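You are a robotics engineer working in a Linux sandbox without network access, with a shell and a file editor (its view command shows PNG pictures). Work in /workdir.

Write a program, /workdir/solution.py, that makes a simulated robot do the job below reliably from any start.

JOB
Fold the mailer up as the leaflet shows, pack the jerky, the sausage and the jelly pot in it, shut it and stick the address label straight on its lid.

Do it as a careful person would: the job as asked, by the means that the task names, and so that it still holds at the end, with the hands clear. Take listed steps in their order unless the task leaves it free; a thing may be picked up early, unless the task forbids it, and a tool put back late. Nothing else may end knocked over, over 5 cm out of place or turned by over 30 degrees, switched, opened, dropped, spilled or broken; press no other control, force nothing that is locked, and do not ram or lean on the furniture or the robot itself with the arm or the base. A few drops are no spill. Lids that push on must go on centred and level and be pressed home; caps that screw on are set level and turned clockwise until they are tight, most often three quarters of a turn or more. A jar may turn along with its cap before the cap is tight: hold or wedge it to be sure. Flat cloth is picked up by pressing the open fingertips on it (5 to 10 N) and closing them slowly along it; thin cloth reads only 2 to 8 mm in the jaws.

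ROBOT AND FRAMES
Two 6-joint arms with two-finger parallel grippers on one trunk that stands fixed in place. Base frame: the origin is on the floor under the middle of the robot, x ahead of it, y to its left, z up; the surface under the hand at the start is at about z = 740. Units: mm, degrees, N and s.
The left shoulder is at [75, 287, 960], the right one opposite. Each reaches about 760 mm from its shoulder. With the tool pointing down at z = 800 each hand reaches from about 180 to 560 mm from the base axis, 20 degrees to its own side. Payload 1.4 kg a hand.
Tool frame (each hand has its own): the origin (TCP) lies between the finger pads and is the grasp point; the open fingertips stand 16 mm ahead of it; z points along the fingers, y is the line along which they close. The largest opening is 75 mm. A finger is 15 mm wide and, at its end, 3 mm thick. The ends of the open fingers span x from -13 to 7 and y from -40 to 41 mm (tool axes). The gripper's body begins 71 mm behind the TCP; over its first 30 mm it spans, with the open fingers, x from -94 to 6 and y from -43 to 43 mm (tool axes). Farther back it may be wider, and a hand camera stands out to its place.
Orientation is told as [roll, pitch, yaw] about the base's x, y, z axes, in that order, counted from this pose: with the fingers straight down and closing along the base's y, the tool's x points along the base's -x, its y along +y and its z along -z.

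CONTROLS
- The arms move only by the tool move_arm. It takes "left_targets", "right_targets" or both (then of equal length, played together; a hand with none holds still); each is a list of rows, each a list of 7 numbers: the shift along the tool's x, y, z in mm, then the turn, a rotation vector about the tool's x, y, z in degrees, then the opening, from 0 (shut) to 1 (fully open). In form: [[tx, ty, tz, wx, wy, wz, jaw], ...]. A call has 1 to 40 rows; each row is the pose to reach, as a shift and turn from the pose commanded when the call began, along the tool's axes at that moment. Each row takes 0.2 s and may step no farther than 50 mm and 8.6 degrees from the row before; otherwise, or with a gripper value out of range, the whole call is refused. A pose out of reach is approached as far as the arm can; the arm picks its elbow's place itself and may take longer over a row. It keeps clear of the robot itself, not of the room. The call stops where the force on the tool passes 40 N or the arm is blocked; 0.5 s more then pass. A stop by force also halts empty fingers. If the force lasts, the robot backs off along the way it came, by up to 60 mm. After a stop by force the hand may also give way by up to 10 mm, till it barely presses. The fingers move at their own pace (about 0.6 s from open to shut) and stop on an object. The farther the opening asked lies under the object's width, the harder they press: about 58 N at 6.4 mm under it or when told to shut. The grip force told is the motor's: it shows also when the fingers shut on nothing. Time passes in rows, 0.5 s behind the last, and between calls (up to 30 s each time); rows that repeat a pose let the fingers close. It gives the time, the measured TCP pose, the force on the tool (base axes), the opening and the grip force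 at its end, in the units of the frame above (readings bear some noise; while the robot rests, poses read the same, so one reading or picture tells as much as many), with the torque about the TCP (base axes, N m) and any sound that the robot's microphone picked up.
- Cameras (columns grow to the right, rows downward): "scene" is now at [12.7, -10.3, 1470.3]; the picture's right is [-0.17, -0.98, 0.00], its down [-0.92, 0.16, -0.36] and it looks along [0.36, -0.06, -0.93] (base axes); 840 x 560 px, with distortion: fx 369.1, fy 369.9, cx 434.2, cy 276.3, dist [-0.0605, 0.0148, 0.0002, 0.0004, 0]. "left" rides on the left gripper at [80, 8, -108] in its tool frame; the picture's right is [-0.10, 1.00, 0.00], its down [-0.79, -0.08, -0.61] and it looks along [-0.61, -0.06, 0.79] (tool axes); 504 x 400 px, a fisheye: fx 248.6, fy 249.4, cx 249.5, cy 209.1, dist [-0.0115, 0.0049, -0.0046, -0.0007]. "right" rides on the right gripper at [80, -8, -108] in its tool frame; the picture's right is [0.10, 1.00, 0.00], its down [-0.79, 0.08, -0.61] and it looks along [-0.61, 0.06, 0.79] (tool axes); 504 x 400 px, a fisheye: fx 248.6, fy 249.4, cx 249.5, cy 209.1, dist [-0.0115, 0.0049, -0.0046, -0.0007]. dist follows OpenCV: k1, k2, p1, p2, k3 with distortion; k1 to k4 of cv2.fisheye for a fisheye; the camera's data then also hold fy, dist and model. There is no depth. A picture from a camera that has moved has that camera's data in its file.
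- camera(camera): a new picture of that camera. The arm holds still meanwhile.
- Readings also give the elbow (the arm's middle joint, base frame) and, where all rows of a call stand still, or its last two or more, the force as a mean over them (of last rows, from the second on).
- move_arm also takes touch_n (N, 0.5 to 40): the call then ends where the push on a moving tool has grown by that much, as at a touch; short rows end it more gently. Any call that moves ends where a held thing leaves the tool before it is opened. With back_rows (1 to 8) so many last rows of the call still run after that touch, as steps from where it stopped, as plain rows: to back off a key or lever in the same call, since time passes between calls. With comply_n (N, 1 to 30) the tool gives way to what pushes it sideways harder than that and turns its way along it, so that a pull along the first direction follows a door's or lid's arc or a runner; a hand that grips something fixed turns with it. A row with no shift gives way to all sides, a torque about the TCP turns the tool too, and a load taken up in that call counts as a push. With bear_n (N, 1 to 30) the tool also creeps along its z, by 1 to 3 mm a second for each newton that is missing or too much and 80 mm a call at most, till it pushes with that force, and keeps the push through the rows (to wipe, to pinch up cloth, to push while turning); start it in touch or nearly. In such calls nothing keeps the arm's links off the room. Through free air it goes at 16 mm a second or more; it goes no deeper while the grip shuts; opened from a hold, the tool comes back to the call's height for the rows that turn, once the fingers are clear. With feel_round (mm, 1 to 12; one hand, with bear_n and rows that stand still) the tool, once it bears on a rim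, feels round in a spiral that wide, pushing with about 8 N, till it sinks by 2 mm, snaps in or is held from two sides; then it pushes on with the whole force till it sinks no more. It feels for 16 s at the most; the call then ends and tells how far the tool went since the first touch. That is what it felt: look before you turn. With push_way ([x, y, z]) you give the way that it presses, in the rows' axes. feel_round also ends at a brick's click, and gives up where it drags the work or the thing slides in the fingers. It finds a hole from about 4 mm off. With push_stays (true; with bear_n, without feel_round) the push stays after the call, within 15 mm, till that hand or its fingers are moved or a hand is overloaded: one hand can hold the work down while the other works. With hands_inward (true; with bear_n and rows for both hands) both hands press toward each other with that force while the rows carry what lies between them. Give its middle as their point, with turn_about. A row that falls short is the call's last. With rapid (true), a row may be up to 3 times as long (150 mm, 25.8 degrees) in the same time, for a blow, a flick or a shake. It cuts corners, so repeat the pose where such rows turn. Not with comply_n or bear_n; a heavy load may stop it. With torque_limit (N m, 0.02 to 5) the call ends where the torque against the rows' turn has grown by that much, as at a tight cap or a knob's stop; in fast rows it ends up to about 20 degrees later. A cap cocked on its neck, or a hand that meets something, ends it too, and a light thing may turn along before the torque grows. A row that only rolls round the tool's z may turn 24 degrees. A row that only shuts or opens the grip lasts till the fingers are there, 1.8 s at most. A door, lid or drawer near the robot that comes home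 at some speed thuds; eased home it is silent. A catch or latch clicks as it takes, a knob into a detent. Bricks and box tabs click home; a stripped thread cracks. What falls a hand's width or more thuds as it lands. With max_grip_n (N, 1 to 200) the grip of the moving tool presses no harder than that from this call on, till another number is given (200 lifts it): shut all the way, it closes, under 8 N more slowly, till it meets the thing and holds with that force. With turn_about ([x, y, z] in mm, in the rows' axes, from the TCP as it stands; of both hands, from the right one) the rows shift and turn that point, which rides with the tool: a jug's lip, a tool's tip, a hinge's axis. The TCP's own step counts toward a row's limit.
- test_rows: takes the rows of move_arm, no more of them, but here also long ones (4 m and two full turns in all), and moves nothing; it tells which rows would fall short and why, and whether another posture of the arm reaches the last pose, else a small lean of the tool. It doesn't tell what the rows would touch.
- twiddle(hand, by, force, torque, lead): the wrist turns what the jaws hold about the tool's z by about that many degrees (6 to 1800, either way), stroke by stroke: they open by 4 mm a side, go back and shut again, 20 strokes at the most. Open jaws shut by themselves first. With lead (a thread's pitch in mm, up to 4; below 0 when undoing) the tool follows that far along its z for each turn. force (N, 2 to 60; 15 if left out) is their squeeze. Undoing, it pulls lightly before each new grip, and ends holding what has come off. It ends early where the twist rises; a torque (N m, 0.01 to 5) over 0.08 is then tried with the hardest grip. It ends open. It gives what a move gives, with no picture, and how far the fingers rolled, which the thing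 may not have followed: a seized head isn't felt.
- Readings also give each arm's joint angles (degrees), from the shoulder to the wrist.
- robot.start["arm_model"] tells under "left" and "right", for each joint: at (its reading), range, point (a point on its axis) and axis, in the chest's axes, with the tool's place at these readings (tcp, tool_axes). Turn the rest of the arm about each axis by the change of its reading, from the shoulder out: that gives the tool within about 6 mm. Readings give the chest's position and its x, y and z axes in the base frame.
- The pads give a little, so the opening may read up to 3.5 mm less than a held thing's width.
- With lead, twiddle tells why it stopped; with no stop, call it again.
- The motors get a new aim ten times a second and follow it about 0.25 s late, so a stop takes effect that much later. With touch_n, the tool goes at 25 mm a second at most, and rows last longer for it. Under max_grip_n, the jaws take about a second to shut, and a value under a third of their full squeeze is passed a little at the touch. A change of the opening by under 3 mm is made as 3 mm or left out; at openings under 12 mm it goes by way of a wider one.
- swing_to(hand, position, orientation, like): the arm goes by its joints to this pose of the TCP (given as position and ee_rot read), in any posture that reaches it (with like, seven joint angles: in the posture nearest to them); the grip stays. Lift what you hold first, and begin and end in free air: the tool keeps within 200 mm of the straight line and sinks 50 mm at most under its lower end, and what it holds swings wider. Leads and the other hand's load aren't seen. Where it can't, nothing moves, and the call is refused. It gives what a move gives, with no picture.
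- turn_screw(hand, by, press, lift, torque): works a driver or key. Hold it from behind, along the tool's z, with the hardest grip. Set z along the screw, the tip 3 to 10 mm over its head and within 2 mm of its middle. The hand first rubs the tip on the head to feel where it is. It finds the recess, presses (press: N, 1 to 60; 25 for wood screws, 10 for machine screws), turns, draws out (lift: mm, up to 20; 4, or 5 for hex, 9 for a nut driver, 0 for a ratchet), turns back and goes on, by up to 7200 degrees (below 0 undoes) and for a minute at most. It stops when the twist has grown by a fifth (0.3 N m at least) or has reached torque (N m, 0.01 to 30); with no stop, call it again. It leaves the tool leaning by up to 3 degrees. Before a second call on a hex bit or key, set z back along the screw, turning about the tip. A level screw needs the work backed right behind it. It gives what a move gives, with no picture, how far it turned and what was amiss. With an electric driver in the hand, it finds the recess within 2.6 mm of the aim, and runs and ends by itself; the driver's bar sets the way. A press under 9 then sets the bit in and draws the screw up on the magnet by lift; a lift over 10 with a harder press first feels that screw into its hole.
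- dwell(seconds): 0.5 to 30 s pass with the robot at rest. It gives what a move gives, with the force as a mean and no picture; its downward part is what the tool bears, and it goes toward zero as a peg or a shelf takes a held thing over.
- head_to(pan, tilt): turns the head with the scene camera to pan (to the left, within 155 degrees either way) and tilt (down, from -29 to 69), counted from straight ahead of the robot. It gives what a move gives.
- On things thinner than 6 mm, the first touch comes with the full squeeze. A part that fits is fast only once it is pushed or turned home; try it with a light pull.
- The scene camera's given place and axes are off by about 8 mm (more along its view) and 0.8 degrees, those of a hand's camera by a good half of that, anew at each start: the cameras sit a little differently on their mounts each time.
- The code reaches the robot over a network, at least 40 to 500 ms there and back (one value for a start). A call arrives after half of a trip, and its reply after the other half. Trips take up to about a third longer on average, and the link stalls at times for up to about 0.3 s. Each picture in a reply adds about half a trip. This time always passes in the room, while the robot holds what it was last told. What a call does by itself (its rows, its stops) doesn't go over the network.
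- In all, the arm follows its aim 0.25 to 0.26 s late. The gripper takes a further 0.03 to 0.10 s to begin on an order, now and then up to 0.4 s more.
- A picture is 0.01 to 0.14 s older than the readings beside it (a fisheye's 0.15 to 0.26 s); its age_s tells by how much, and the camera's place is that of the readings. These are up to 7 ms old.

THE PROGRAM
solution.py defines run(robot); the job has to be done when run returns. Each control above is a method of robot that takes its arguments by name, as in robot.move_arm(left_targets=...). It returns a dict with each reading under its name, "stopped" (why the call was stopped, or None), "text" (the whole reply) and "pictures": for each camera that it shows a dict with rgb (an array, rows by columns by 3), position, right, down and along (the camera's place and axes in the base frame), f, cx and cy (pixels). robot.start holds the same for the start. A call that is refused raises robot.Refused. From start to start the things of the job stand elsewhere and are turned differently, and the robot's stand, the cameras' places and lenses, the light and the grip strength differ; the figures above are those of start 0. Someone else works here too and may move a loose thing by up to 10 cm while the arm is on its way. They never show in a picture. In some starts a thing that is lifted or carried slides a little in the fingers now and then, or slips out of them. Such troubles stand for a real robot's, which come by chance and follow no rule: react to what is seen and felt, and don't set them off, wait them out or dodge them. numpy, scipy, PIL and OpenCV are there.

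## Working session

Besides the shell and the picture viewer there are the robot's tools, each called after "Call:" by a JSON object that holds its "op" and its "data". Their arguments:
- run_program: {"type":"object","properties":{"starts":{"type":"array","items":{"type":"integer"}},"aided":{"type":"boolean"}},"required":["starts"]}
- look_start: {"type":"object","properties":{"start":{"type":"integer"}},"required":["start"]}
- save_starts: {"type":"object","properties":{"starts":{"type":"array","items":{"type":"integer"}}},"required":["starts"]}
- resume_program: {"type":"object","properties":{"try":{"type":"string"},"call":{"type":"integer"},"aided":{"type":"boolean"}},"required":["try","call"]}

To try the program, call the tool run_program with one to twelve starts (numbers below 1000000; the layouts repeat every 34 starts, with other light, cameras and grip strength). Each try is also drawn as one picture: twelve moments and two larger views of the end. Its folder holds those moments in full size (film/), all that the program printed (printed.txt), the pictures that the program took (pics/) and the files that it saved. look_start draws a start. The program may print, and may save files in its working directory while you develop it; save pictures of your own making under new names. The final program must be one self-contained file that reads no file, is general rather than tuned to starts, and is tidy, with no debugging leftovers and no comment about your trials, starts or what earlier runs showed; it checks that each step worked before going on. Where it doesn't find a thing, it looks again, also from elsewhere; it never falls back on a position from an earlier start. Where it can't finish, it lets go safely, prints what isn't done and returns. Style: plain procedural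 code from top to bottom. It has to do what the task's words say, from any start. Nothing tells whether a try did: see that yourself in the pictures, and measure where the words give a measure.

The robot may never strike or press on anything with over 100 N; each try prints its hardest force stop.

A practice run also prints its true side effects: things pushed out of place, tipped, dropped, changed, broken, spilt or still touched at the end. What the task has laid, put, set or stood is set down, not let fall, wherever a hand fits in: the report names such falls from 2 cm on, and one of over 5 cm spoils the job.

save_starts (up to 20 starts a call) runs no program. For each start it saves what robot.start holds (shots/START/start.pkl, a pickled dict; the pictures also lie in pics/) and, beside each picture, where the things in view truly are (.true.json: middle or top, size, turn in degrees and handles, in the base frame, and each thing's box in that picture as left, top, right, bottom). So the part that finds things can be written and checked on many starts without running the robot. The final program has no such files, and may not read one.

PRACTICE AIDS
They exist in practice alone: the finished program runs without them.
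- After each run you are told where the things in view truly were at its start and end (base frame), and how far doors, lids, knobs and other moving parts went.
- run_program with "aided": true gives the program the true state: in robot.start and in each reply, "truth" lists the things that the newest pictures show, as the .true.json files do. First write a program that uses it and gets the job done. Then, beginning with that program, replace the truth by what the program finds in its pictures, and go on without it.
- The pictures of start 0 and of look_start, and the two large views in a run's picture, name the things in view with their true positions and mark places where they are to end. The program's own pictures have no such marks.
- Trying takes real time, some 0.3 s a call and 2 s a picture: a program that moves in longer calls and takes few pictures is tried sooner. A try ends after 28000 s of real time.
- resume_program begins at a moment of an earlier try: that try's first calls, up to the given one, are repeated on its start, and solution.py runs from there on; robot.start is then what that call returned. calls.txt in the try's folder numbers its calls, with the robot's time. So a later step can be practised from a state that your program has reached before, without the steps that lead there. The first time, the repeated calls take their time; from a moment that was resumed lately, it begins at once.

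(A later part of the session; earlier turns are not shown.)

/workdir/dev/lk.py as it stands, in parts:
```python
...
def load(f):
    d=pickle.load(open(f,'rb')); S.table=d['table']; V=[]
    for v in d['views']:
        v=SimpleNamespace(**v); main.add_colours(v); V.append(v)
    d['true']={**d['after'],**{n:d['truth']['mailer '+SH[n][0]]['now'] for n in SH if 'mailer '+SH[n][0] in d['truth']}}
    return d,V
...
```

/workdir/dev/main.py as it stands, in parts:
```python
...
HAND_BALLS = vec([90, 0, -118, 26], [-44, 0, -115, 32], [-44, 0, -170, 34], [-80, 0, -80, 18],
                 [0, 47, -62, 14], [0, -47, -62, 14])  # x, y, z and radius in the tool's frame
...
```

```bash
cd /workdir; cat src/4_fold.py
```

```text
# ---------------------------------------------------------------- lifting flat panels

def hold_down(hand, point, R, bias):
    """Press the floor on the table with shut fingertips."""
    travel(hand, tip(point + 110 * Z, R, 0))
    touch = tip(point + 4 * Z, R)
    move(hand, tip(point + 25 * Z, R), step=25)
    move(hand, touch, lean(hand, touch, -4 * Z), step=8)
    spot = vec(*point[:2], where(hand)[2])
    if spot[2] > TABLE_Z + 12:
        raise Failure(f'the {hand} hand did not get down to the floor of the mailer')
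    for force in (19, 15, 12):
        if not move(hand, lean(hand, tip(spot, R), bias - force * Z), step=6):
            break


def toward_robot(way):
    across = np.cross(Z, way)
    return across if across[0] < 0 else -across


def lifter(hand, edge, way, radius):
    """What a hand needs to swing a panel up: its free edge, the way to its hinge and how far that is."""
    camera_side = toward_robot(way)
    return SimpleNamespace(hand=hand, edge=edge, way=way, radius=radius, camera_side=camera_side, ground=0, shift=0,
                           face=3 * np.sign(frame(-Z, camera_side)[:, 1] @ way))


def at_edge(lift, ahead, height, push=0, up=0, tilt=-8, back=0):
    """Shut fingertips, flat side first, `ahead` of where the edge lay; `back` leans the hand toward the robot."""
    R = rot(np.cross(Z, lift.camera_side), back) @ tilted(lift.way, tilt, lift.camera_side)
    pose = tip(lift.edge + ahead * lift.way + (lift.ground + height) * Z, R, 0, y=lift.face)
    return lean(lift.hand, pose, push * lift.way + up * Z)


def on_arc(lift, angle, reach, force=0, push=0, tilt=45, back=0, under=2):
    """Fingertips on the panel's underside, `reach` from its hinge; `push` is a force toward the hinge."""
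    c, s = cos_sin(angle)
    return at_edge(lift, lift.shift + lift.radius - reach * c - under * s, reach * s + under * (.75 - c),
                   push * c + force * s, force * c - push * s, tilt, back)


def got_to(lift):
    offset = where(lift.hand, vec(0, lift.face, TIP[2])) - lift.edge
    return offset @ lift.way, offset[2] - lift.ground


def creep_to_edge(lift, aim):
    """The fingertips would stick on the table, so they float just over it until the edge stops them."""
    height = 1.5
    move(lift.hand, at_edge(lift, aim - 4, height + 3), at_edge(lift, aim, height), step=6)
    for _ in range(14):
        ahead, over = got_to(lift)
        if aim - ahead > 12 or ahead > 9:
            break
        height += np.clip(1 - over, -1, 1)
        aim += 3.5 * (abs(1 - over) < .7 or aim - ahead > 6)
        move(lift.hand, at_edge(lift, ahead, height, .17 * (aim - ahead)))
    ahead = got_to(lift)[0]
    move(lift.hand, *[at_edge(lift, ahead, 0, 1.5, -2.5)] * 2, at_edge(lift, ahead, 0, 2.8, -1), step=4)
    lift.shift = np.clip(got_to(lift)[0], -8, 8)


def hook(lift, first_lift, crease):
    """Get the fingertips under the free edge of a flat panel and lift it by 20 degrees.

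    The edge is first raised by friction and let go, which leaves a gap under it for the second
    go. `crease` is the force that bends it.
    """
    hand = lift.hand
    travel(hand, at_edge(lift, -18, 90))
    move(hand, at_edge(lift, -18, 15), step=25)
    move(hand, at_edge(lift, -16, 3), at_edge(lift, -16, 0, 0, -3), step=8)
    lift.ground += np.clip(got_to(lift)[1], -5, 5)
    move(hand, at_edge(lift, -16, 5))
    creep_to_edge(lift, -12)
    move(hand, *(at_edge(lift, lift.shift, first_lift + more, 2.8, 2.2) for more in (-1, 0)), step=3)
    move(hand, at_edge(lift, lift.shift - 12, first_lift + 2), step=10)
    creep_to_edge(lift, lift.shift - 10)
    firm, yielding = max(2.8, crease), 10 if crease > 3 else 20
    arc = [on_arc(lift, angle, lift.radius, 1 + crease * min(1, angle / yielding), 2.8 if angle < 5 else firm, tilt, under=0)
           for angle, tilt in ((1, 0), (2, 10), (3, 20), (4, 30), (6, 40), (8, 45), (12, 45), (16, 45), (20, 45))]
    move(hand, *arc[:6], step=5)
    move(hand, *arc[6:], step=8)


# ---------------------------------------------------------------- front and back wall

def overbend(lift, start, tilt, force):
    """Bend a wall far over, until its ears meet the sides with this force, so that it springs back to upright."""
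    follow(lift.hand, [on_arc(lift, angle, 56, tilt=tilt) for angle in (*np.arange(start, 140, 8), 143)], 22)
    for angle in np.arange(146, 163, 2):
        follow(lift.hand, [on_arc(lift, angle, 56, tilt=tilt)], 26)
        c, s = cos_sin(angle)
        if felt(lift.hand) @ (s * lift.way + c * Z) > force:
            break
    dwell(20)
    move(lift.hand, on_arc(lift, 130, 56, 4, tilt=tilt), on_arc(lift, 105, 56, 2, tilt=tilt),
         on_arc(lift, 75, 56, tilt=tilt), on_arc(lift, 25, 56, tilt=55), step=15)


def look_at_walls(**expected):
    """Look with both hands aside. Bending a wall far over also bends its ears and the lid back."""
    ranges = {'front': (0, 110), 'back': (0, 110), 'lid': (-70, 50)}
    ranges.update({f'{side} {wall} ear': (-50, 130) for side in SIDE for wall in ('front', 'back')})
    park('left', 'right')
    look('left', 'right', **{name: (expected.get(name, S.box[name]), *limits) for name, limits in ranges.items()
                             if name in ('front', 'back') or S.box[PANELS[name][0]] > 30})


def fold_front_wall():
    for _ in range(6):
        way = box_way(0, 1, 0)
        lift = lifter('right', box_point(25, -131, 0), way, 69)
        hold_down('left', box_point(25, 25, 0), tilted(-way, 30, toward_robot(way)), -2.5 * way)
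        if S.box['front'] < 25:
            hook(lift, 4, 4.5)
            move('right', on_arc(lift, 30, 66, 4, 3), on_arc(lift, 45, 58, 4, 1),
                 *(on_arc(lift, angle, 55, 4.5) for angle in (60, 75, 85)), step=8)
            look('right', front=(75, 0, 110))
        else:
            travel('right', on_arc(lift, 45, 160))
            move('right', on_arc(lift, 8, 95), on_arc(lift, 12, 60), on_arc(lift, S.box['front'] - 10, 56), step=15)
        if S.box['front'] >= 25:
            overbend(lift, S.box['front'] + 10, 45, 12)
            S.box['front'] = 85
        move('right', on_arc(lift, 20, 110), on_arc(lift, 45, 160), step=25)
        lift_off('left')
        look_at_walls()
        if S.box['front'] > 72:
            return
    raise Failure('the front wall could not be folded up')


def fold_back_wall():
    """The lid is lifted by its flap; the fingertips then slide down it to the back wall."""
    for _ in range(6):
        way = box_way(0, -1, 0)
        lift = lifter('left', box_point(0, 313, 0), way, 251)
        hold_down('right', box_point(0, -24, 0), tilted(-way, 10, toward_robot(way)), -2.5 * way)
        if S.box['back'] + S.box['lid'] < 30:
            hook(lift, 35, 1.3)
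            move('left', on_arc(lift, 22, 240, 1.5, 1, 60), on_arc(lift, 24, 212, 1.5, 1, 70), on_arc(lift, 28, 172, 2, 1, 70),
                 on_arc(lift, 40, 160, 2, 0, 68), on_arc(lift, 55, 150, 2, 0, 66), on_arc(lift, 70, 140, 2, 0, 65), step=15)
            move('left', on_arc(lift, 68, 100, 2, 0, 65), on_arc(lift, 66, 56, 3, 1, 65), on_arc(lift, 85, 56, 5, 0, 60), step=12)
            look('left', back=(80, 0, 110), lid=(0, -40, 40))
        else:
            travel('left', on_arc(lift, 20, 290, tilt=55))
            move('left', on_arc(lift, 14, 255, tilt=62), on_arc(lift, 18, 130, tilt=65), on_arc(lift, 25, 56, tilt=58), step=20)
        if S.box['back'] >= 25:
            overbend(lift, S.box['back'] + 5, 52, 18)
            S.box.update(back=80, lid=-30)
        move('left', on_arc(lift, 20, 130, tilt=65), on_arc(lift, 20, 255, tilt=62), step=20)
        lift_off('right')
        look_at_walls()
        if S.box['back'] > 68:
            return
    raise Failure('the back wall could not be folded up')


def carrying_poses(hand, heading, goal):
    """Poses that pinch the front wall and slide the mailer toward `goal`, as far as the hand reaches."""
    start = vec(S.box['x'], S.box['y'], S.box['yaw'])
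    change = vec(*(goal[:2] - start[:2]), wrap(goal[2] - start[2]))
    along = 35 * np.sign(box_way(1, 0, 0) @ vec(-.5, SIDE[hand], 0)) * (abs(change[2]) > 25)
    poses = []
    for x, y, yaw in np.linspace(start, start + change, 13):
        p, R, _ = tip(vec(x, y, TABLE_Z) + rot(Z, yaw) @ vec(along, -63, 38), frame(-Z, rot(Z, yaw + heading) @ X))
        if min(ease(hand, (p + height * Z, R)) for height in (0, 70)) < 5:
            break
        poses.append(((p, R, None), {'x': x, 'y': y, 'yaw': yaw}))
    return hand, poses


def carry_to(spot):
    """Slide the mailer to a spot by its front wall, in as many bites as it takes."""
    for _ in range(6):
        if is_at(spot, 12, 5):
            return
        hands = ('right', 'left') if S.box['yaw'] < -50 else ('right',)
        hand, route = max((carrying_poses(hand, heading, vec(*S.spots[spot])) for hand in hands for heading in (0, 180)),
                          key=lambda option: len(option[1]))
        if len(route) < 2:
            break
        (p, R, _), away = route[0][0], box_way(0, -7, 0)
        travel(hand, (p + away + 70 * Z, R, 60))
        move(hand, (p + away + 12 * Z, R, None), (p, R, None), step=20)
        jaws(hand, 0, 30)
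        move(hand, *(pose for pose, _ in route[1:]), step=15)
        jaws(hand, 45)
        lift_off(hand, height=70)
        S.box.update(route[-1][1])
        look_at_walls()
    raise Failure('the mailer could not be brought into place')


# ---------------------------------------------------------------- the sides

EAR_ANGLES = (-35, 0, 45, 90, 150)
# At these angles of an ear: the bearing of the wrist from the fingertips, the tilt, the camera's bearing,
# and how far from the hinge and how high the fingertips touch.
EAR_HAND = {'front': ((-58, -58, -42, -22, -10), (20, 39, 45, 52, 55), (-15, -35, -55, -70, -80), [43] * 5, [13] * 5),
            'back': ((12, 11, 4, -25, -40), (53, 53, 55, 56, 61), (-80, -77, -80, -110, -128),
                     (40, 39, 40, 39, 36), (13, 13, 13, 13, 25))}


def hold_floor(side):
    s = -SIDE[side]
    R = rot(box_way(1, 0, 0), 23) @ tilted(box_way(s, 0, 0), 8, box_way(0, -1, 0))
    hold_down(OTHER[side], box_point(-45 * s, -14, 0), R, box_way(s, 0, 0))


def on_ear(side, wall, angle, off=(0, 0, 0)):
    """Fingertips low down on an ear's outer face; `off` shifts them outward, away from the floor and up."""
    s, e = -SIDE[side], 1 if wall == 'back' else -1
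    (c, n), (ce, ne) = cos_sin(S.box[wall]), cos_sin(angle)
    up, inward = vec(0, e * c, n), vec(0, -e * n, c)
    bearing, tilt, camera, reach, height = (np.interp(angle, EAR_ANGLES, values) for values in EAR_HAND[wall])
    outward, camera_side = (box_way(*(rot(Z, turn) @ X * (s, 1, 1))) for turn in (bearing - off[0] / 4, camera))
    point = vec(97.5 * s, 61.5 * e, 1.5) + height * up + reach * (ce * s * X + ne * inward) + vec(s, e, 1) * off
    return against(box_point(*point), box_way(*(ce * inward - ne * s * X)), tilted(-outward, tilt, camera_side))


def fold_ear(side, wall):
    """Push an ear round until it nearly lies against its wall; it springs back to square."""
    start = np.clip(S.box[f'{side} {wall} ear'] - 22, -55, 60)
    off = (55, 8, 4) if wall == 'back' and start < 40 else (0, 0, 0)
    travel(side, on_ear(side, wall, start, np.add(off, (0, 0, 100))))
    move(side, on_ear(side, wall, start, off), on_ear(side, wall, start), step=20)
    follow(side, [on_ear(side, wall, angle) for angle in (*np.arange(start + 15, 145, 15), 152, 152)], 4)
    dwell(8)
    move(side, *(on_ear(side, wall, angle) for angle in (130, 100, 75, 55)), step=15)
    move(side, on_ear(side, wall, 55, (45, 0, 10)), on_ear(side, wall, 55, (55, 0, 100)), step=25)


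def behind_wing(side, back, lid, off=0, x=105):
    """Fingertips `off` behind the lid's wing, with back wall and lid at these angles."""
    s = -SIDE[side]
    (c, n), (cl, nl) = cos_sin(back), cos_sin(back + lid)
    point, normal = box_point(x * s, 61.5 + 69 * c + 80 * cl, 1.5 + 69 * n + 80 * nl), box_way(0, -nl, cl)
    return against(point - off * normal, normal, tilted(unit(box_way(-s, .15, 0)), 66, box_way(0, -1, 0)))


def right_back_wall(side):
    """Push the lid forward until the back ear stands on the floor, and on, so that it weighs less on the wall."""
    start = S.box['back'], S.box['lid']
    p, R, _ = behind_wing(side, *start, 30, 180)
    travel(side, (p + 40 * Z, R, 0))
    move(side, (p, R, 0), behind_wing(side, *start, 30), step=20)
    follow(side, [behind_wing(side, *angles) for angles in (*np.linspace(start, (92, 12), 7), (92, 12))], 3)
    dwell(4)
    move(side, behind_wing(side, 85, -10), behind_wing(side, 85, -10, 20), behind_wing(side, 85, -10, 20, 180), step=12)
    lift_off(side, height=40)
    S.box.update(back=85, lid=-10)


def right_front_wall(side):
    s = -SIDE[side]
    R = rot(box_way(1, 0, 0), 10) @ tilted(box_way(-s, 0, 0), 20, box_way(-s, -.7, 0))

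    def at(y, z, force=0):
        return lean(side, tip(box_point(80 * s, y, z), R, 0), box_way(0, force, 0))

    travel(side, at(-105, 110))
    move(side, at(-105, 45), at(-80, 45), at(-64, 45, 1.5), step=15)
    move(side, at(-95, 50), at(-95, 110), step=20)
    S.box['front'] = 85


def raise_side(side):
    """Stand the side's outer and inner wall up as one; the fingertips stay behind the inner wall."""
    s = -SIDE[side]
    for _ in range(5):
        lift = lifter(side, box_point(246 * s, -8, 0), box_way(-s, 0, 0), 145)
        hook(lift, 20, 1.8)
        move(side, *(on_arc(lift, angle, reach, force, push, tilt, np.interp(angle, (20, 75), (0, 25))) for angle, reach, force, push, tilt in (
            (30, 138, 1.5, 1, 50), (45, 125, 1.5, 0, 50), (60, 118, 1.5, 0, 45), (75, 118, 2, 0, 45), (88, 118, 2, 0, 45))), step=12)
        look(side, **{side + '_outer': (75, 0, 100), side + '_top': (8, 0, 40), side + '_inner': (8, 0, 40)})
        if S.box[side + ' outer'] > 40:
            p, R, _ = on_arc(lift, 90, 122)
            return in_box(p + R @ TIP)[0] * s - 105.8
    raise Failure(f'the {side} side could not be lifted')


def rolling(side, shift, angle, tilt, force, gap):
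    """The inner of the open fingers on the inner wall, which has come over by this angle in all."""
    s, (c, n) = -SIDE[side], cos_sin(angle)
    inward = box_way(-s, 0, 0)
    R = rot(box_way(1, 0, 0), np.interp(angle, (150, 225), (25, 35))) @ tilted(inward, tilt, box_way(0, -1, 0))
    finger = np.sign(R[:, 1] @ inward) * gap / 2
    x = np.interp(angle, (90, 180, 270), (100.9, 98.5, 94)) + 50 * c + np.interp(angle, (90, 180, 270), (4, 2, 1.5)) * n
    z = np.interp(angle, (180, 270), (74, 70)) + 50 * n - 2 * c
    point = box_point(s * (shift + x), np.interp(angle, (150, 225), (-8, 22)), z)
    return lean(side, tip(point, R, gap, y=finger), force * (inward * n + Z * c), vec(0, finger, TIP[2]))


def roll_over(side, shift):
    """Bend the inner wall over the ears with one finger, while the other keeps the outer wall up."""
    move(side, *(rolling(side, shift, 90, 45, 2.5, gap) for gap in range(0, 76, 15)), step=10)
    move(side, *(rolling(side, shift, *stage) for stage in (
        (105, 42, 4, 75), (120, 36, 4, 75), (135, 28, 4, 75), (150, 18, 4, 75), (165, 8, 4, 75), (185, 0, 4, 72))), step=10)


def regain_side(side):
    """Get the jaws back astride a side that has sprung open."""
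    s = -SIDE[side]

    def at(x, z, tilt, gap, force=0):
        R = rot(box_way(1, 0, 0), 25) @ tilted(box_way(-s, 0, 0), tilt, box_way(0, -1, 0))
        finger = np.sign(R[:, 1] @ box_way(s, 0, 0)) * gap / 2
        return lean(side, tip(box_point(s * x, 0, z), R, gap, y=finger), box_way(-s * force, 0, 0))

    travel(side, at(185, 110, 45, OPEN))
    move(side, at(185, 35, 45, OPEN), at(140, 35, 45, OPEN, 1), at(104, 45, 45, OPEN, 3), at(104, 55, 20, 62, 3), step=12)


def astride(side, shift, height, gap, down=0, pitch=45):
    """Both fingers down along the double wall; at the full pitch the crook of the hand lies on its top."""
    point = box_point(-SIDE[side] * (shift + 97.5), pitch - 10, height)
    pose = tip(point, rot(box_way(1, 0, 0), pitch) @ frame(-Z, box_way(0, -1, 0)), gap)
    return lean(side, pose, -down * Z, vec(8, 0, -65))


def lock_side(side, shift):
    """Squeeze the walls together and press the tabs into their slots."""
    move(side, *(rolling(side, shift, angle, 0, force, gap) for angle, force, gap in (
        (200, 3, 62), (212, 3, 52), (225, 2, 44), (240, 1, 34), (250, 1, 30))), step=6)
    lift_off(OTHER[side])
    for height in (12, 16):  # the top must be free to rise while the tabs sweep over the floor
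        move(side, astride(side, shift, height, 30, pitch=35), step=5)
        jaws(side, 0)
        if jaw_gap(side) < 15:
            break
    jaws(side, 14)
    move(side, astride(side, shift, 18, 14, 3), step=5)
    for _ in range(3):
        jaws(side, 0, 6)  # a harder grip would keep the walls from sliding on the ears
        move(side, astride(side, shift, 18, 0, 20), step=4)
        jaws(side, 20)
        if S.clicks >= 2:
            break
        move(side, astride(side, shift, 22, 14, 2), step=8)
    move(side, astride(side, shift, 25, 35), step=8)
    move(side, astride(side, shift, 115, 35), step=20)


def wall_ranges():
    return {'front': (S.box['front'], 50, 100), 'back': (S.box['back'], 50, 100), 'lid': (S.box['lid'], -70, 50)}


def right_walls(side):
    """The ears of a wall that leans outward stand too high for a side to roll over them."""
    if 'back' not in S.fixed:
        right_back_wall(side)
        right_front_wall(side)
        look(side, **wall_ranges())


def fold_ears(side):
    carry_to('right' if side == 'right' else 'rest')
    hold_floor(side)
    for _ in range(4):
        undone = [wall for wall in ('front', 'back') if S.box[f'{side} {wall} ear'] < 78]
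        if not undone:
            break
        for wall in undone:
            fold_ear(side, wall)
        look(side, **{f'{side} {wall} ear': (85, -50, 110) for wall in ('front', 'back')}, **wall_ranges())
    else:
        raise Failure(f'the {side} ears could not be folded in')
    right_walls(side)


def fold_side(side):
    """Roll a side over its ears until its tabs are heard to click in and it is seen to stand."""
    shift = raise_side(side)
    roll_over(side, shift)
    for _ in range(4):
        S.clicks = 0
        lock_side(side, shift)
        park('left', 'right')
        locked = {side + ' ' + part: 90 for part in ('outer', 'top', 'inner', 'front ear', 'back ear')}
        S.box.update(locked, front=88, back=88)
        look('left', 'right', lid=(S.box['lid'], -70, 50), **{side + '_outer': (90, 20, 95)})
        if S.clicks and S.box[side + ' outer'] > 75:
            S.fixed.update(locked, front=88, back=88)
            return S.box.update(S.fixed)
        look('left', 'right', **wall_ranges(), **{side + '_outer': (50, 20, 95), side + '_top': (40, 10, 100), side + '_inner': (70, 30, 120)})
        hold_floor(side)
        right_walls(side)
        regain_side(side)
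        shift = 0
    raise Failure(f'the {side} side could not be locked')
```

```bash
cd /workdir; cat src/6_close.py; cat dev/t48.py; cat dev/t39.py; cat dev/harness.py
```

```text
# ---------------------------------------------------------------- shutting the lid

LID_HINGE = vec(0, 62.5, 70.7)
LID_LENGTH = 119


def lid_opening():
    return 180 - S.box['back'] - S.box['lid']


def lid_axes(opening):
    """The way along the lid and the way its inner face looks, when it stands open by this angle."""
    c, s = cos_sin(opening)
    return vec(0, -c, s), vec(0, -s, -c)


def both_hands(pose, stages, **options):
    move_hands({hand: [pose(hand, *stage) for stage in stages] for hand in SIDE}, **options)


def look_at_lid(**expected):
    ranges = {'lid': (-60, 95), 'flap': (-10, 120), 'left wing': (-10, 110), 'right wing': (-10, 110)}
    S.box.update({name.replace('_', ' '): angle for name, angle in expected.items()})
    park('left', 'right')
    look('left', 'right', **{name: (S.box[name], *limits) for name, limits in ranges.items()})


def pinching_wing(hand, opening, fold, gap, back=0):
    """Jaws on both faces of a wing that is folded by this angle."""
    s = -SIDE[hand]
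    c, n = cos_sin(fold)
    along, inward = lid_axes(opening)
    point = LID_HINGE + 90 * s * X + 72 * along + 36 * (c * s * X + n * inward)
    along, inward = lid_axes(min(opening, 102 - gap / 15))
    out = c * s * X + n * inward
    z = -unit(along + out)
    return tip(box_point(*(point - back * z)), frame(box_way(*z), box_way(*out)), gap)


def crease_wings():
    """Bend the wings past square, one at a time, as the hands would meet between them."""
    for _ in range(4):
        opening, folds = lid_opening(), {hand: S.box[hand + ' wing'] for hand in SIDE}
        if min(folds.values()) > 50:
            return
        for hand in SIDE:
            travel(hand, pinching_wing(hand, opening, folds[hand], OPEN, 55))
        move_hands({hand: [pinching_wing(hand, opening, folds[hand], OPEN)] for hand in SIDE}, step=15)
        move_hands({hand: [pinching_wing(hand, opening / 2 + 51, folds[hand], 40), pinching_wing(hand, 102, folds[hand], 8)]
                    for hand in SIDE}, step=10)
        move_hands({hand: [(None, None, 0)] for hand in SIDE}, max_grip_n=30)
        move_hands({hand: [pinching_wing(hand, 102, fold, 0) for fold in np.linspace(folds[hand], 88, 4)] for hand in SIDE},
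                   step=10, turn=6)
        for first in SIDE:
            move_hands({hand: [pinching_wing(hand, 102, 118 if hand == first else 66, 0)] for hand in SIDE}, step=10, turn=6)
            dwell(2)
        both_hands(pinching_wing, [(102, 64, 0)], step=15)
        move_hands({hand: [(None, None, 40)] for hand in SIDE}, max_grip_n=200)
        both_hands(pinching_wing, [(102, 64, 40, 55)], step=15)
        both_hands(lambda hand: (box_point(-230 * SIDE[hand], 0, 210), None, None), [()])
        look_at_lid(left_wing=63, right_wing=63)
    raise Failure('the wings of the lid could not be folded in')


def pinching_flap(opening, fold, slope, gap, back=0):
    """The left jaws on both faces of the tuck flap; `slope` is theirs, counted like the lid's opening."""
    z = -.866 * lid_axes(slope)[0] + .5 * X
    point = LID_HINGE - 15 * X + LID_LENGTH * lid_axes(opening)[0] + 30 * lid_axes(opening - fold)[0]
    return tip(box_point(*(point - back * z)), frame(box_way(*z), box_way(-1, 0, 0)), gap)


def bend_flap():
    """Pinch the tuck flap, stand the lid up by it and bend it past square."""
    opening, fold = lid_opening(), S.box['flap']
    slope = min(70, opening - fold)
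    travel('left', pinching_flap(min(opening, 105), fold, min(50, slope), OPEN, 50))
    move('left', pinching_flap(opening, fold, slope, OPEN, 50), pinching_flap(opening, fold, slope, OPEN), step=15)
    if opening < 95:
        move('left', *(pinching_flap(angle, fold, angle - fold, 20) for angle in np.linspace(opening, 105, 4)), step=10)
    else:
        move('left', pinching_flap(opening / 2 + 55, fold / 2 + 10, slope / 2 + 40, 40), pinching_flap(110, 25, 80, 8), step=10)
    jaws('left', 0, 30)
    move('left', pinching_flap(110, 50, 50, 0), pinching_flap(113, 80, 25, 0), pinching_flap(122, 110, 6, 0), step=10, turn=6)
    dwell(5)
    move('left', pinching_flap(116, 65, 50, 0), step=15)
    jaws('left', 40)
    move('left', pinching_flap(116, 65, 50, 40, 60), (box_point(-230, -40, 230), None, None), step=15)
    look_at_lid(lid=-10, flap=62)


def crease_flap():
    for _ in range(4):
        bend_flap()
        if S.box['flap'] > 42:
            return
    raise Failure('the tuck flap could not be folded in')


def steering_wing(hand, opening, fold, reach, gap, force=0, drag=0, off=0, up=0):
    """One open finger presses a wing inward, `reach` from its hinge, while the other drives the lid."""
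    s = -SIDE[hand]
    (c, n), (along, inward) = cos_sin(fold), lid_axes(opening)
    out, push = c * s * X + n * inward, c * inward - n * s * X
    R = rot(box_way(1, 0, 0), np.interp(opening, (30, 100), (38, 5))) @ rot(Z, 16 * s) @ \
        tilted(box_way(-s, 0, 0), 32, box_way(-s, 0, 0))
    point = LID_HINGE + s * (90 + off) * X + np.interp(opening, (40, 80), (80, 68)) * along + reach * out - 2 * push + up * Z
    pose = tip(box_point(*point), R, gap, x=6, y=np.sign(R[:, 1] @ box_way(*inward)) * (gap / 2 + 1.5))
    return lean(hand, pose, box_way(*(force * push + drag * inward)))


def enter_wings():
    """Lower the lid with the wings held in, so far that they stay caught between the side walls."""
    opening = max(lid_opening(), 78)
    for hand in SIDE:
        travel(hand, steering_wing(hand, opening, 62, 46, 70, off=70))
    both_hands(steering_wing, [(opening, 62, 46, 70, 0, 0, 10), (opening - 2, 75, 46, 68, 1),
                               (opening - 6, 90, 45, 58, 1.5), (opening - 8, 104, 43, 50, 2)], step=10)
    both_hands(steering_wing, [stage for stage in (
        (90, 104, 42, 48, 2, .4), (75, 103, 40, 46, 2, .7), (60, 103, 38, 44, 2, 1), (48, 102, 36, 42, 1.8, 1),
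        (32, 96, 34, 42, 1.5, 1.2)) if stage[0] < opening - 8], step=10)
    both_hands(steering_wing, [(24, 91, 24, 28, .5, 1.8)], step=8)
    dwell(4)
    both_hands(steering_wing, [(36, 88, 26, 40), (46, 88, 34, 60, 0, 0, 25), (46, 88, 34, 60, 0, 0, 70, 30)], step=10)
    look_at_lid(lid=40, left_wing=88, right_wing=88)


def behind_corner(x, y, z, push=0, down=0):
    R = rot(box_way(1, 0, 0), 10) @ tilted(box_way(-1, 0, 0), 40, box_way(0, -1, 0))
    return lean('right', tip(box_point(x, y, z), R, 0, x=7), box_way(0, -push, -down))


def over_flap(opening, fold, slope=None, gap=None, on_lid=False, down=0, up=0):
    """The left jaws astride the ridge of lid and flap: on both, or with this slope and gap on one of them."""
    (along, inward), (flap_along, flap_inward) = lid_axes(opening), lid_axes(opening - fold)
    front = LID_HINGE + LID_LENGTH * along + 48 * flap_along - 2 * flap_inward
    back = LID_HINGE + (LID_LENGTH - 48) * along - 2 * inward
    across, gap = (vec(0, *cos_sin(slope)), gap) if gap else (unit(back - front), np.linalg.norm(back - front))
    middle = back - across * gap / 2 if on_lid else front + across * gap / 2
    R = frame(box_way(.45, across[2], -across[1]), box_way(-1, 0, 0))
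    return lean('left', tip(box_point(*(middle + vec(50, 0, up))), R, gap, x=6), -down * Z)


def tuck_flap():
    """Squeeze the flap in so that it clears the front wall, and press the lid home.

    The right fingertips stand on the table behind the mailer, which would else be shoved away.
    """
    travel('right', behind_corner(120, 90, 110))
    move('right', behind_corner(90, 85, 12), step=20)
    move('right', behind_corner(90, 66, 6, 1), behind_corner(90, 66, 0, 1, 7), step=5)
    opening, fold = lid_opening(), S.box['flap']
    slope, low = 50 - opening, max(40, opening - 8)
    travel('left', over_flap(opening, fold - 10, slope, OPEN, up=30), 210)
    move('left', over_flap(opening, fold - 10, slope, OPEN), step=10)
    follow('left', [*(over_flap(opening, bend, slope, OPEN) for bend in np.linspace(fold + 5, 94, 4)),
                    *(over_flap(*angles) for angles in np.linspace((opening, 100), (low, 118), 4)),
                    *(over_flap(angle, 118) for angle in np.arange(low - 3, 30, -3)),
                    *(over_flap(angle, 0, slope, gap, True) for angle, slope, gap in (
                        (28, 28, 54), (26, 26, 54), (24, 22, 54), (22, 18, 54), (20, 14, 55), (17, 12, 62), (14, 12, 72)))], 8)
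    move('left', *(over_flap(0, 0, 12, 72, True, force) for force in (5, 10)), step=8)
    dwell(10)
    move('left', *(over_flap(0, 0, 12, 72, True, up=height) for height in (10, 130)), step=20)
    move('right', behind_corner(92, 72, 8), behind_corner(120, 90, 110), step=15)
    look_at_lid(lid=90, flap=89, left_wing=89, right_wing=89)


def raise_lid(opening):
    """Lift the lid by a fingertip under its flap."""
    R = tilted(box_way(1, 0, 0), 65, box_way(0, -1, 0))

    def under(angle, aside=0, force=0, down=0):
        point = LID_HINGE + LID_LENGTH * lid_axes(angle)[0] + 48 * lid_axes(angle - S.box['flap'])[0]
        return lean('left', tip(box_point(*(point - vec(64 + aside, 0, down))), R, 0), force * Z)

    start = lid_opening()
    travel('left', under(start, 90, down=28), 130)
    move('left', under(start, down=28), *(under(angle, force=1.5) for angle in np.linspace(start, opening, 5)), step=10)
    dwell(3)
    move('left', under(opening - 20, down=15), under(opening - 20, 90, down=15), step=15)
    look_at_lid(lid=100 - opening)


def shut_lid():
    for _ in range(10):
        opening = lid_opening()
        if opening < 8 and S.box['flap'] > 75:
            S.fixed.update({'back': 90, 'lid': 91, 'flap': 89, 'left wing': 89, 'right wing': 89})
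            return S.box.update(S.fixed)
        if opening < 38:
            raise_lid(52)
        elif opening < 63:
            tuck_flap()
        elif opening < 85:  # a wing rests on a side wall
            bend_flap()
        else:
            enter_wings()
    raise Failure('the lid could not be shut')


from clr import *
import pickle
B=pickle.load(open('probeB.pkl','rb')); P=np.array([b[0] for b in B]); Rs=np.array([b[1] for b in B]); G=np.array([b[2] for b in B])
def res(v,soft=0):
    m=v[4:].reshape(-1,4); b=np.vstack([m,m*(1,-1,1,1)]); W=P[:,None]+np.einsum('nij,kj->nki',Rs,b[:,:3]); q=np.stack([W[...,0]-v[0],np.abs(W[...,1])-v[1],np.abs(W[...,2]-v[2])-abs(v[3])],-1)
    d=np.linalg.norm(q.clip(0),axis=-1)+q.max(-1).clip(None,0)-b[:,3]; m=d.min(1)
    return m if not soft else m-soft*np.log(np.exp(-(d-m[:,None])/soft).sum(1))
rng=np.random.default_rng(1); out=[]
for n in (2,3,4):
  best=None
  for it in range(16):
    v=np.r_[152,450,848,26,np.array([[-75,45,-85,30],[0,47,-62,30],[-44,0,-170,45],[0,30,-10,30]])[:n].ravel()]; v0=v.copy(); v=v+rng.normal(0,10,len(v))
    w=np.r_[10,.1,.1,.1,[.03]*(4*n)]
    for soft in (5,1.5,.3):
        v=least_squares(lambda v:np.r_[res(v,soft),(v-v0)*w],v,loss='linear',max_nfev=50).x
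    r=res(v); c=np.sqrt((r**2).mean())
    if not best or c<best[0]: best=(c,v,r)
  c,v,r=best; print(n,c,np.percentile(r,[0,5,50,95,100]),v[:4],v[4:].reshape(-1,4).round())
from clr import *
import pickle,time
L=pickle.load(open('layouts.pkl','rb'))
def aside(name,keep_out,o):
    c=free_spot(name,keep_out); t=S.things[name]
    if c:
        R,place,spin=c; o.append(f"{name[:5]} {t.place[:2].round()}->{place[:2].round()} t{np.degrees(np.arccos(-R[2,2])):.0f}"); t.place=place; t.turn+=spin
    else:
        o.append(f'DRAG {name[:5]} {t.place[:2].round()}'); t.place=t.place+80*unit(vec(430,340,TABLE_Z)-t.place)
for s,d in L.items():
    if len(sys.argv)>1 and str(s) not in sys.argv[1:]: continue
    vars(S).update(pickle.loads(pickle.dumps(d))); choose_spots(); o=[]; t0=time.time(); S.packed=[]
    keep_out = work_area()
    for moves in range(10):
        in_the_way = [name for name in FOODS if lies_in(name,keep_out)]
        if not in_the_way: break
        aside(next((name for name in in_the_way if free_spot(name, keep_out)), in_the_way[0]),keep_out,o)
    else: o.append('FAIL')
    n=len(o); o.append('PACK'); x,y,_=S.spots['rest']; setbox(x,y)
    for name in FOODS:
        for _ in range(6):
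            if grasps(name): break
            aside(name,room_from([rectangle(box_point(0, 0, 0), S.box['yaw'], 440, 500)]),o)
        else: o.append('FAIL')
        S.packed.append(name)
    if len(o)>4 or n+1<len(o) or time.time()-t0>4: print(s,f'{time.time()-t0:.0f}s',*o,sep=' | ')
import sys,os,glob,pickle,time,traceback; sys.path.insert(0,'/workdir/dev')
import numpy as np, cv2, main
from main import *
np.set_printoptions(precision=1,suppress=True,linewidth=200)
SH={'front':('front wall','F'),'back':('back wall','B'),'lid':('lid','lid'),'flap':('tuck flap','tf')}
for s in('left','right'):
    for a,b,c in(('front ear','front ear','fe'),('back ear','back ear','be'),('wing','lid wing','w'),('outer','outer wall','o'),('top','wall top','t'),('inner','inner wall','i')): SH[f'{s} {a}']=(f'{s} {b}',s[0]+c)
H=SimpleNamespace(n=0,truth={},now={},last={},verbose=0,dump=0,k=0)
def tang(n):
    t=H.now.get('mailer '+SH[n][0]); return t['now'] if t else None
def changes():
    o=[]; m=H.now.get('mailer')
    if m:
        v=(*m['centre'],m['yaw'],m['tilt'])
        if np.abs(np.subtract(v,H.last.get('M',0))).max()>1.5: H.last['M']=v; o.append('M%.0f,%.0f,%.0f y%.0f t%.0f'%(v[0],v[1],v[2]-741,v[3],v[4]))
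    for n in SH:
        a=tang(n)
        if a is not None and abs(a-H.last.get(n,0))>1.4: H.last[n]=a; o.append(f'{SH[n][1]}={a:.0f}')
    for n in FOODS+('address label','label feeder'):
        t=H.now.get(n)
        if t and n not in getattr(S,'packed',()):
            v=(*t['centre'],t['yaw'],t['tilt'])
            if np.abs(np.subtract(v,H.last.get(n,0))).max()>2: H.last[n]=v; o.append(n[:5]+'%.0f,%.0f,%.0f y%.0f t%.0f'%(v[0],v[1],v[2]-740,v[3],v[4]))
    return ' '.join(o)
def caller():
    f=[x for x in traceback.extract_stack() if x.filename.endswith('main.py') and x.name not in('call','send','move','move_hands','jaws','dwell','take_picture','travel','park','look','follow','lift_off','both_hands','<listcomp>')]
    return f'{f[-1].name[:12]}:{f[-1].lineno}' if f else ''
class Spy:
    def __init__(s,r): s.r=r; s.start=r.start; s.Refused=r.Refused
    def __getattr__(s,n):
        def f(**k):
            r=getattr(s.r,n)(**k); H.n+=1
            if r.get('truth') is not None: H.now={t['name']:t for t in r['truth']}; H.truth.update(H.now)
            c=changes(); x=[f'{k}:{r[k]}'[:150] for k in r if 'out of reach' in k or k=='heard']+([f"STOP {r['stopped']}"[:110]] if r.get('stopped') else [])
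            if (c and n!='camera') or x or (H.verbose and n=='move_arm'):
                hs=[h for h in SIDE if h+'_targets' in k]; old=S.reply; t=''
                if hs and hasattr(S,'box'):
                    S.reply=r; t=' '.join(f"{h[0]}{in_box(where(h)).round().astype(int)}g{jaw_gap(h):.0f}".replace('  ',' ') for h in hs); S.reply=old
                print(f"  {H.n} {caller()} {c}",t,*x)
            elif c: print(f"  {H.n} seen {c}")
            return r
        return f
def overlay(v,lines=True):
    im=v.rgb[...,::-1].copy(); g=np.log(.45)/np.log(np.clip(np.median(im)/255,.1,.8)); im=(255*(im/255.)**min(1,g)).astype(np.uint8)
    im=cv2.resize(im,None,fx=2,fy=2,interpolation=cv2.INTER_CUBIC); uv=project(v,card_points(S.box)[0])*2+.5
    for p in np.split(uv,RIM_ENDS)*lines: cv2.polylines(im,[(p*16).astype(np.int32)],True,(0,255,0),1,cv2.LINE_AA,4)
    return im
_look=main.look
def look(*a,**k):
    t0=time.process_time(); before=dict(S.box); V=_look(*a,**k); m=H.truth.get('mailer'); o=''
    if m:
        T={n:(H.truth.get('mailer '+SH[n][0]) or {}).get('now') for n in SH}
        o=f"err {S.box['x']-m['centre'][0]:.1f},{S.box['y']-m['centre'][1]:.1f},{wrap(S.box['yaw']-m['yaw']):.1f} "+' '.join(f"{SH[n][1]}={S.box[n]:.0f}/{T[n]:.0f}" for n in SH if T[n] is not None and (abs(S.box[n]-T[n])>3 or (n.replace(' ','_') in k or n in k) and abs(T[n]-before[n])>3))
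    else: o=f"{S.box['x']:.0f},{S.box['y']:.0f},{S.box['yaw']:.0f} "+' '.join(f"{SH[n][1]}={S.box[n]:.0f}" for n in SH if abs(S.box[n]-before[n])>3)
    print(f"  {H.n} LOOK {caller()} d{disagreement(V[0]):.3f} {time.process_time()-t0:.1f}s",o)
    est=dict(S.box)
    if H.cheat:
        for n in SH:
            if tang(n) is not None or SH[n][0] and H.truth.get('mailer '+SH[n][0]): S.box[n]=H.truth['mailer '+SH[n][0]]['now']
    if H.dump: pickle.dump(dict(before=before,after=est,a=a,k=k,table=S.table,truth=dict(H.truth),views=[{x:y for x,y in vars(v).items() if not(isinstance(y,np.ndarray) and y.ndim==2 and y.size>9)} for v in V]),open(f'look{H.n:04d}.pkl','wb'))
    return V
main.look=look
_ft=main.find_thing
def find_thing(view,name,*a,**k):
    f=_ft(view,name,*a,**k); t=H.now.get('address label' if name=='label' else name)
    print(f"  {H.n} find {name} {view.camera}",f and f"{f.score:.2f} "+(f"err {(f.place-t['centre'])[:2]} {wrap(2*(f.turn-t['yaw']-90*(name=='label')))/2*(name!='jelly pot'):.0f}" if t else f"{f.place[:2]} {f.turn}")); return f
main.find_thing=find_thing
_hl=main.held_label
def held_label(g):
    r=_hl(g); print('  held',g,r); return r
main.held_label=held_label
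_felt=main.felt
def felt(h,*a):
    f=_felt(h,*a); print('  felt',(f@rot(Z,S.box['yaw'])).round(1),in_box(where(h)).round()); return f
main.felt=felt
def key(r): return vec(r['time'],sum(r['left_position']),sum(r['right_position']),sum(r['left_ee_rot']),sum(r['right_ee_rot']))
def drive(robot,stop=99,verbose=0,dump=1,steps=None,after=None,cheat=0):
    begin(Spy(robot)); k=0; out=sys.stdout; t00=time.time(); log=[]
    if robot.start['time']>0:
        d=lambda f:np.abs((vec(*map(float,os.path.basename(f)[:-4].split('_')))-key(robot.start))*[.5,3,3,3,3]).sum()-1e-5*(os.path.getmtime(f)-time.time())
        f=min(glob.glob('/workdir/dev/ck2/*.pkl'),key=d); a,b=pickle.load(open(f,'rb')); vars(S).update(a); vars(H).update(b); k=H.k; print('checkpoint',round(d(f),1),k,H.n)
    H.verbose=verbose; H.cheat=cheat; H.dump=dump; steps=steps or main.STEPS
    sys.stdout=open('log.txt','w')
    try:
        for i in range(k,len(steps)+1):
            H.k=i
            if i: pickle.dump(({k:v for k,v in vars(S).items() if k not in('robot','reply')},vars(H)),open('/workdir/dev/ck2/%.1f_%.1f_%.1f_%.1f_%.1f.pkl'%tuple(key(S.reply)),'wb'))
            log.append(f'{i}@{H.n}')
            if i>=min(stop,len(steps)): break
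            print(f"== {i} {steps[i][0]} call {H.n} t{S.reply['time']:.0f} real {time.time()-t00:.0f}"); steps[i][1]()
        if after: after()
    except Failure as e: print('FAILURE',e); log.append(f'FAILURE {e}')
    except Exception: traceback.print_exc(file=sys.stdout); log.append(traceback.format_exc()[-500:])
    finally: sys.stdout.close(); sys.stdout=out
    print(*log,f'real {time.time()-t00:.0f}s')
```

```bash
cd /workdir/dev; cat > t49.py <<'E'
from clr import *
import pickle
B=pickle.load(open('probeB.pkl','rb')); P=np.array([b[0] for b in B]); Rs=np.array([b[1] for b in B])
def res(b,sh,m):
    b=np.array(b,float); W=P[:,None]+np.einsum('nij,kj->nki',Rs,b[:,:3]); q=np.stack([W[...,0]-sh[0],np.abs(W[...,1])-sh[1],np.abs(W[...,2]-sh[2])-sh[3]],-1)
    d=np.linalg.norm(q.clip(0),axis=-1)-b[:,3]; return d.min(1)-m
base=[[90,0,-118,26],[-44,0,-115,32],[-44,0,-170,34]]
for name,b,sh,m in (('old',HAND_BALLS,(152,450,848,26),15),
  ('a',base+[[-77,37,-67,26],[-77,-37,-67,26],[0,47,-62,14],[0,-47,-62,14]],(152,450,848,26),15),
  ('b',base+[[-77,37,-67,26],[-77,-37,-67,26],[-4,46,-55,16],[-4,-46,-55,16]],(152,445,834,40),15),
  ('c',base+[[-77,37,-67,22],[-77,-37,-67,22],[-4,46,-55,14],[-4,-46,-55,14]],(152,440,832,40),19),
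  ('d',base+[[-77,37,-67,20],[-77,-37,-67,20],[-4,46,-55,14],[-4,-46,-55,14]],(152,440,828,38),20),
  ):
    r=res(b,sh,m); print(name,len(r),np.percentile(r,[0,5,25,50,75,95,100]).round())
E
python t49.py
```

```text
old 250 [-41. -35. -15.  -5.   2.  24.  40.]
a 250 [-41. -35. -15.  -6.   0.   8.  31.]
b 250 [-41. -35. -16.  -7.  -0.   4.  25.]
c 250 [-45. -37. -18.  -8.  -2.   2.  24.]
d 250 [-41. -32. -17.  -7.  -2.   3.  28.]
```

```bash
cd /workdir/dev; cat >> t49.py <<'E'
b=np.array(base+[[-77,37,-67,22],[-77,-37,-67,22],[-4,46,-55,14],[-4,-46,-55,14]],float); sh=(152,440,832,40)
W=P[:,None]+np.einsum('nij,kj->nki',Rs,b[:,:3]); q=np.stack([W[...,0]-sh[0],np.abs(W[...,1])-sh[1],np.abs(W[...,2]-sh[2])-sh[3]],-1)
d=np.linalg.norm(q.clip(0),axis=-1)-b[:,3]-19
for k in range(len(b)):
    s=d.argmin(1)==k
    if s.any(): print(b[k],s.sum(),np.percentile(d[s,k],[0,10,50,90,100]).round())
for i in np.argsort(-d.min(1))[:8]: print(d[i].round(),P[i].round(),Rs[i][:,2].round(2),Rs[i][:,0].round(2))
E
python t49.py | tail -16; cat t40.py; cat t44.py | head -50
```

```text
d 250 [-41. -32. -17.  -7.  -2.   3.  28.]
[  90.    0. -118.   26.] 115 [-45. -37. -18.  -7.  23.]
[ -44.    0. -115.   32.] 2 [-14. -13. -11.  -8.  -7.]
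[ -44.    0. -170.   34.] 2 [-23. -21. -15.  -8.  -6.]
[-77.  37. -67.  22.] 10 [-17. -11.  -7.  -1.   2.]
[-77. -37. -67.  22.] 29 [-17.  -6.  -0.   2.   3.]
[ -4.  46. -55.  14.] 34 [-17. -11.  -4.   1.   9.]
[ -4. -46. -55.  14.] 58 [-22. -10.  -2.   2.  24.]
[ 45.  85. 127. 104.  71.  57.  24.] [198. 378. 850.] [-0.2 -0.3 -0.9] [-0.8  0.7 -0. ]
[ 23.  79. 111. 114.  97.  53.  31.] [222. 289. 820.] [-0.   0.1 -1. ] [-1.   0.2  0. ]
[ 23.  81. 105. 107. 115.  42.  56.] [221. 197. 850.] [-0.  -0.7 -0.8] [-1.  0.  0.]
[ 18.  84. 122. 105.  77.  58.  27.] [198. 161. 850.] [-0.2 -0.5 -0.8] [-0.8  0.6 -0.1]
[ 13.  68.  98.  86. 109.  23.  51.] [224. 342. 820.] [ 0.1 -0.1 -1. ] [-0.9 -0.3 -0.1]
[ 18.  66. 105.  91.  78.  28.  12.] [208. 357. 850.] [ 0.3  0.1 -0.9] [-0.9  0.1 -0.3]
[ 33.  69. 111.  88.  66.  31.  12.] [191. 160. 850.] [ 0.1 -0.2 -1. ] [-0.9  0.4 -0.2]
[ 65.  72. 105.  73.  94.   9.  57.] [179.  80. 880.] [-0.2 -0.7 -0.7] [-1.   0.1  0.2]
from clr import *
import pickle
L=pickle.load(open('layouts.pkl','rb'))
for s in (13,1,16):
    d=L[s]
    vars(S).update(d); choose_spots(); x,y,_=S.spots['rest']; setbox(460,y)
    lab=S.things['label']; right=np.cross(label_way(lab),Z)
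    e,g=best_grip(lab)
    print(s,lab.place[:2],lab.turn,round(e),g,'' if e>=7 else [(dist,round(e),g) for dist in (40,80,120,140,160) for e,g in [best_grip(shifted(lab,dist*right))]], S.table.right)
from clr import *
import time
def rep(name,hand,poses):
    worst=(0,0,None)
    for i,pose in enumerate(poses):
        pose=(*pose[:2],0); r=reachable(hand,pose); t=np.linalg.norm(to_turn(pose[1].T@r[1])); d=np.linalg.norm(r[0]+r[1]@TIP-pose[0]-pose[1]@TIP)
        if t>worst[0]: worst=(t,d,i,(to_turn(pose[1].T@r[1])).round(),motor_joints(hand,pose).round())
    e=min(ease(hand,reachable(hand,(*p[:2],0))) for p in poses)
    if worst[0]>2 or e<-1: print('  ',name,hand,f'turn {worst[0]:.0f} d {worst[1]:.1f}',*worst[2:],f'ease {e:.0f}')
_lean=main.lean; main.lean=lambda hand,pose,*a:pose
for y in (-40,60):
  for x in (380,405):
    setbox(x,y,0); print('walls',x,y)
    lift = lifter('left', box_point(0, 313, 0), box_way(0,-1,0), 251)
    rep('lid hook','left',[at_edge(lift,-18,90),at_edge(lift,-18,0)]+[on_arc(lift,*a) for a in ((8,251,0,0,45),(20,251,2,1,45),(22, 240, 1.5, 1, 60),(24, 212, 1.5, 1, 70),(28, 172, 2, 1, 70),(40, 160, 2, 0, 68),(70, 140, 2, 0, 65),(66,56,3,1,65),(140,56,3,1,52),(20,130,0,0,65),(20,255,0,0,62),(20,290,0,0,55))])
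    lift = lifter('right', box_point(25, -131, 0), box_way(0,1,0), 69)
    rep('front','right',[at_edge(lift,-18,90),at_edge(lift,-18,0)]+[on_arc(lift,a,56) for a in (20,60,100,150)]+[on_arc(lift,45,160)])
for side,ys in (('right',(-30,180)),('left',(-40,60))):
  for y in ys:
   for x in (378,405):
    setbox(x,y,-90,front=85,back=80 if side=='right' else 90,lid=-25 if side=='right' else -10); print(side,x,y); s=-SIDE[side]
    for w in ('front','back'): rep(w+' ear',side,[on_ear(side,w,a) for a in (-50,-35,0,45,90,150)]+[on_ear(side,w,-45,(55,8,4)),on_ear(side,w,-45,(55,8,104))])
    if side=='right': rep('wing',side,[behind_wing(side,78,-33,30,180),behind_wing(side,78,-33,30),behind_wing(side,92,12)])
    lift = lifter(side, box_point(246 * s, -8, 0), box_way(-s, 0, 0), 145)
    rep('hook',side,[at_edge(lift,-18,90),at_edge(lift,-18,0),on_arc(lift,20,145),on_arc(lift,45,125,0,0,50,11),on_arc(lift,88,118,0,0,45,25)])
    rep('roll',side,[rolling(side,0,90,45,0,75),rolling(side,0,135,28,0,75),rolling(side,0,185,0,0,72),rolling(side,0,250,0,0,30),astride(side,0,12,30,pitch=35),astride(side,0,18,0),astride(side,0,115,35)])
for x,y,yaw in ((385,-40,-90),(425,-40,-96),(425,50,-96),(425,-40,-85),(445,-30,-93)):
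    setbox(x,y,yaw,front=90,back=90,lid=-10); print('lid',x,y,yaw)
    for h in SIDE:
        rep('pinch',h,[pinching_wing(h,*a) for a in ((100,0,75,55),(100,0,75),(102,0,0),(102,60,0),(102,118,0),(102,64,40,55))])
        rep('pinch in',h,[pinching_wing(h,*a) for a in ((102,0,0),(102,60,0),(102,118,0))])
        rep('steer',h,[steering_wing(h,100,62,46,70,off=70),steering_wing(h,100,62,46,70),steering_wing(h,92,104,43,50),steering_wing(h,60,103,38,44),steering_wing(h,24,91,24,28),steering_wing(h,46,88,34,60,0,0,70,30)])
    rep('flap','left',[pinching_flap(*a) for a in ((100,0,50,75,50),(100,0,70,75,50),(100,0,70,75),(110,25,80,8),(110,50,50,0),(122,110,6,0),(116,65,50,40,60))])
    rep('corner','right',[behind_corner(120,90,110),behind_corner(90,85,12),behind_corner(90,66,0)])
    rep('over','left',[over_flap(50,50,0,75,up=30),over_flap(42,118),over_flap(30,118),over_flap(0,0,12,72,True),over_flap(0,0,12,72,True,up=130)])
t=time.time(); [reachable('left',pinching_wing('left',100,0,75,55)) for _ in range(10)]; print((time.time()-t)/10)
```

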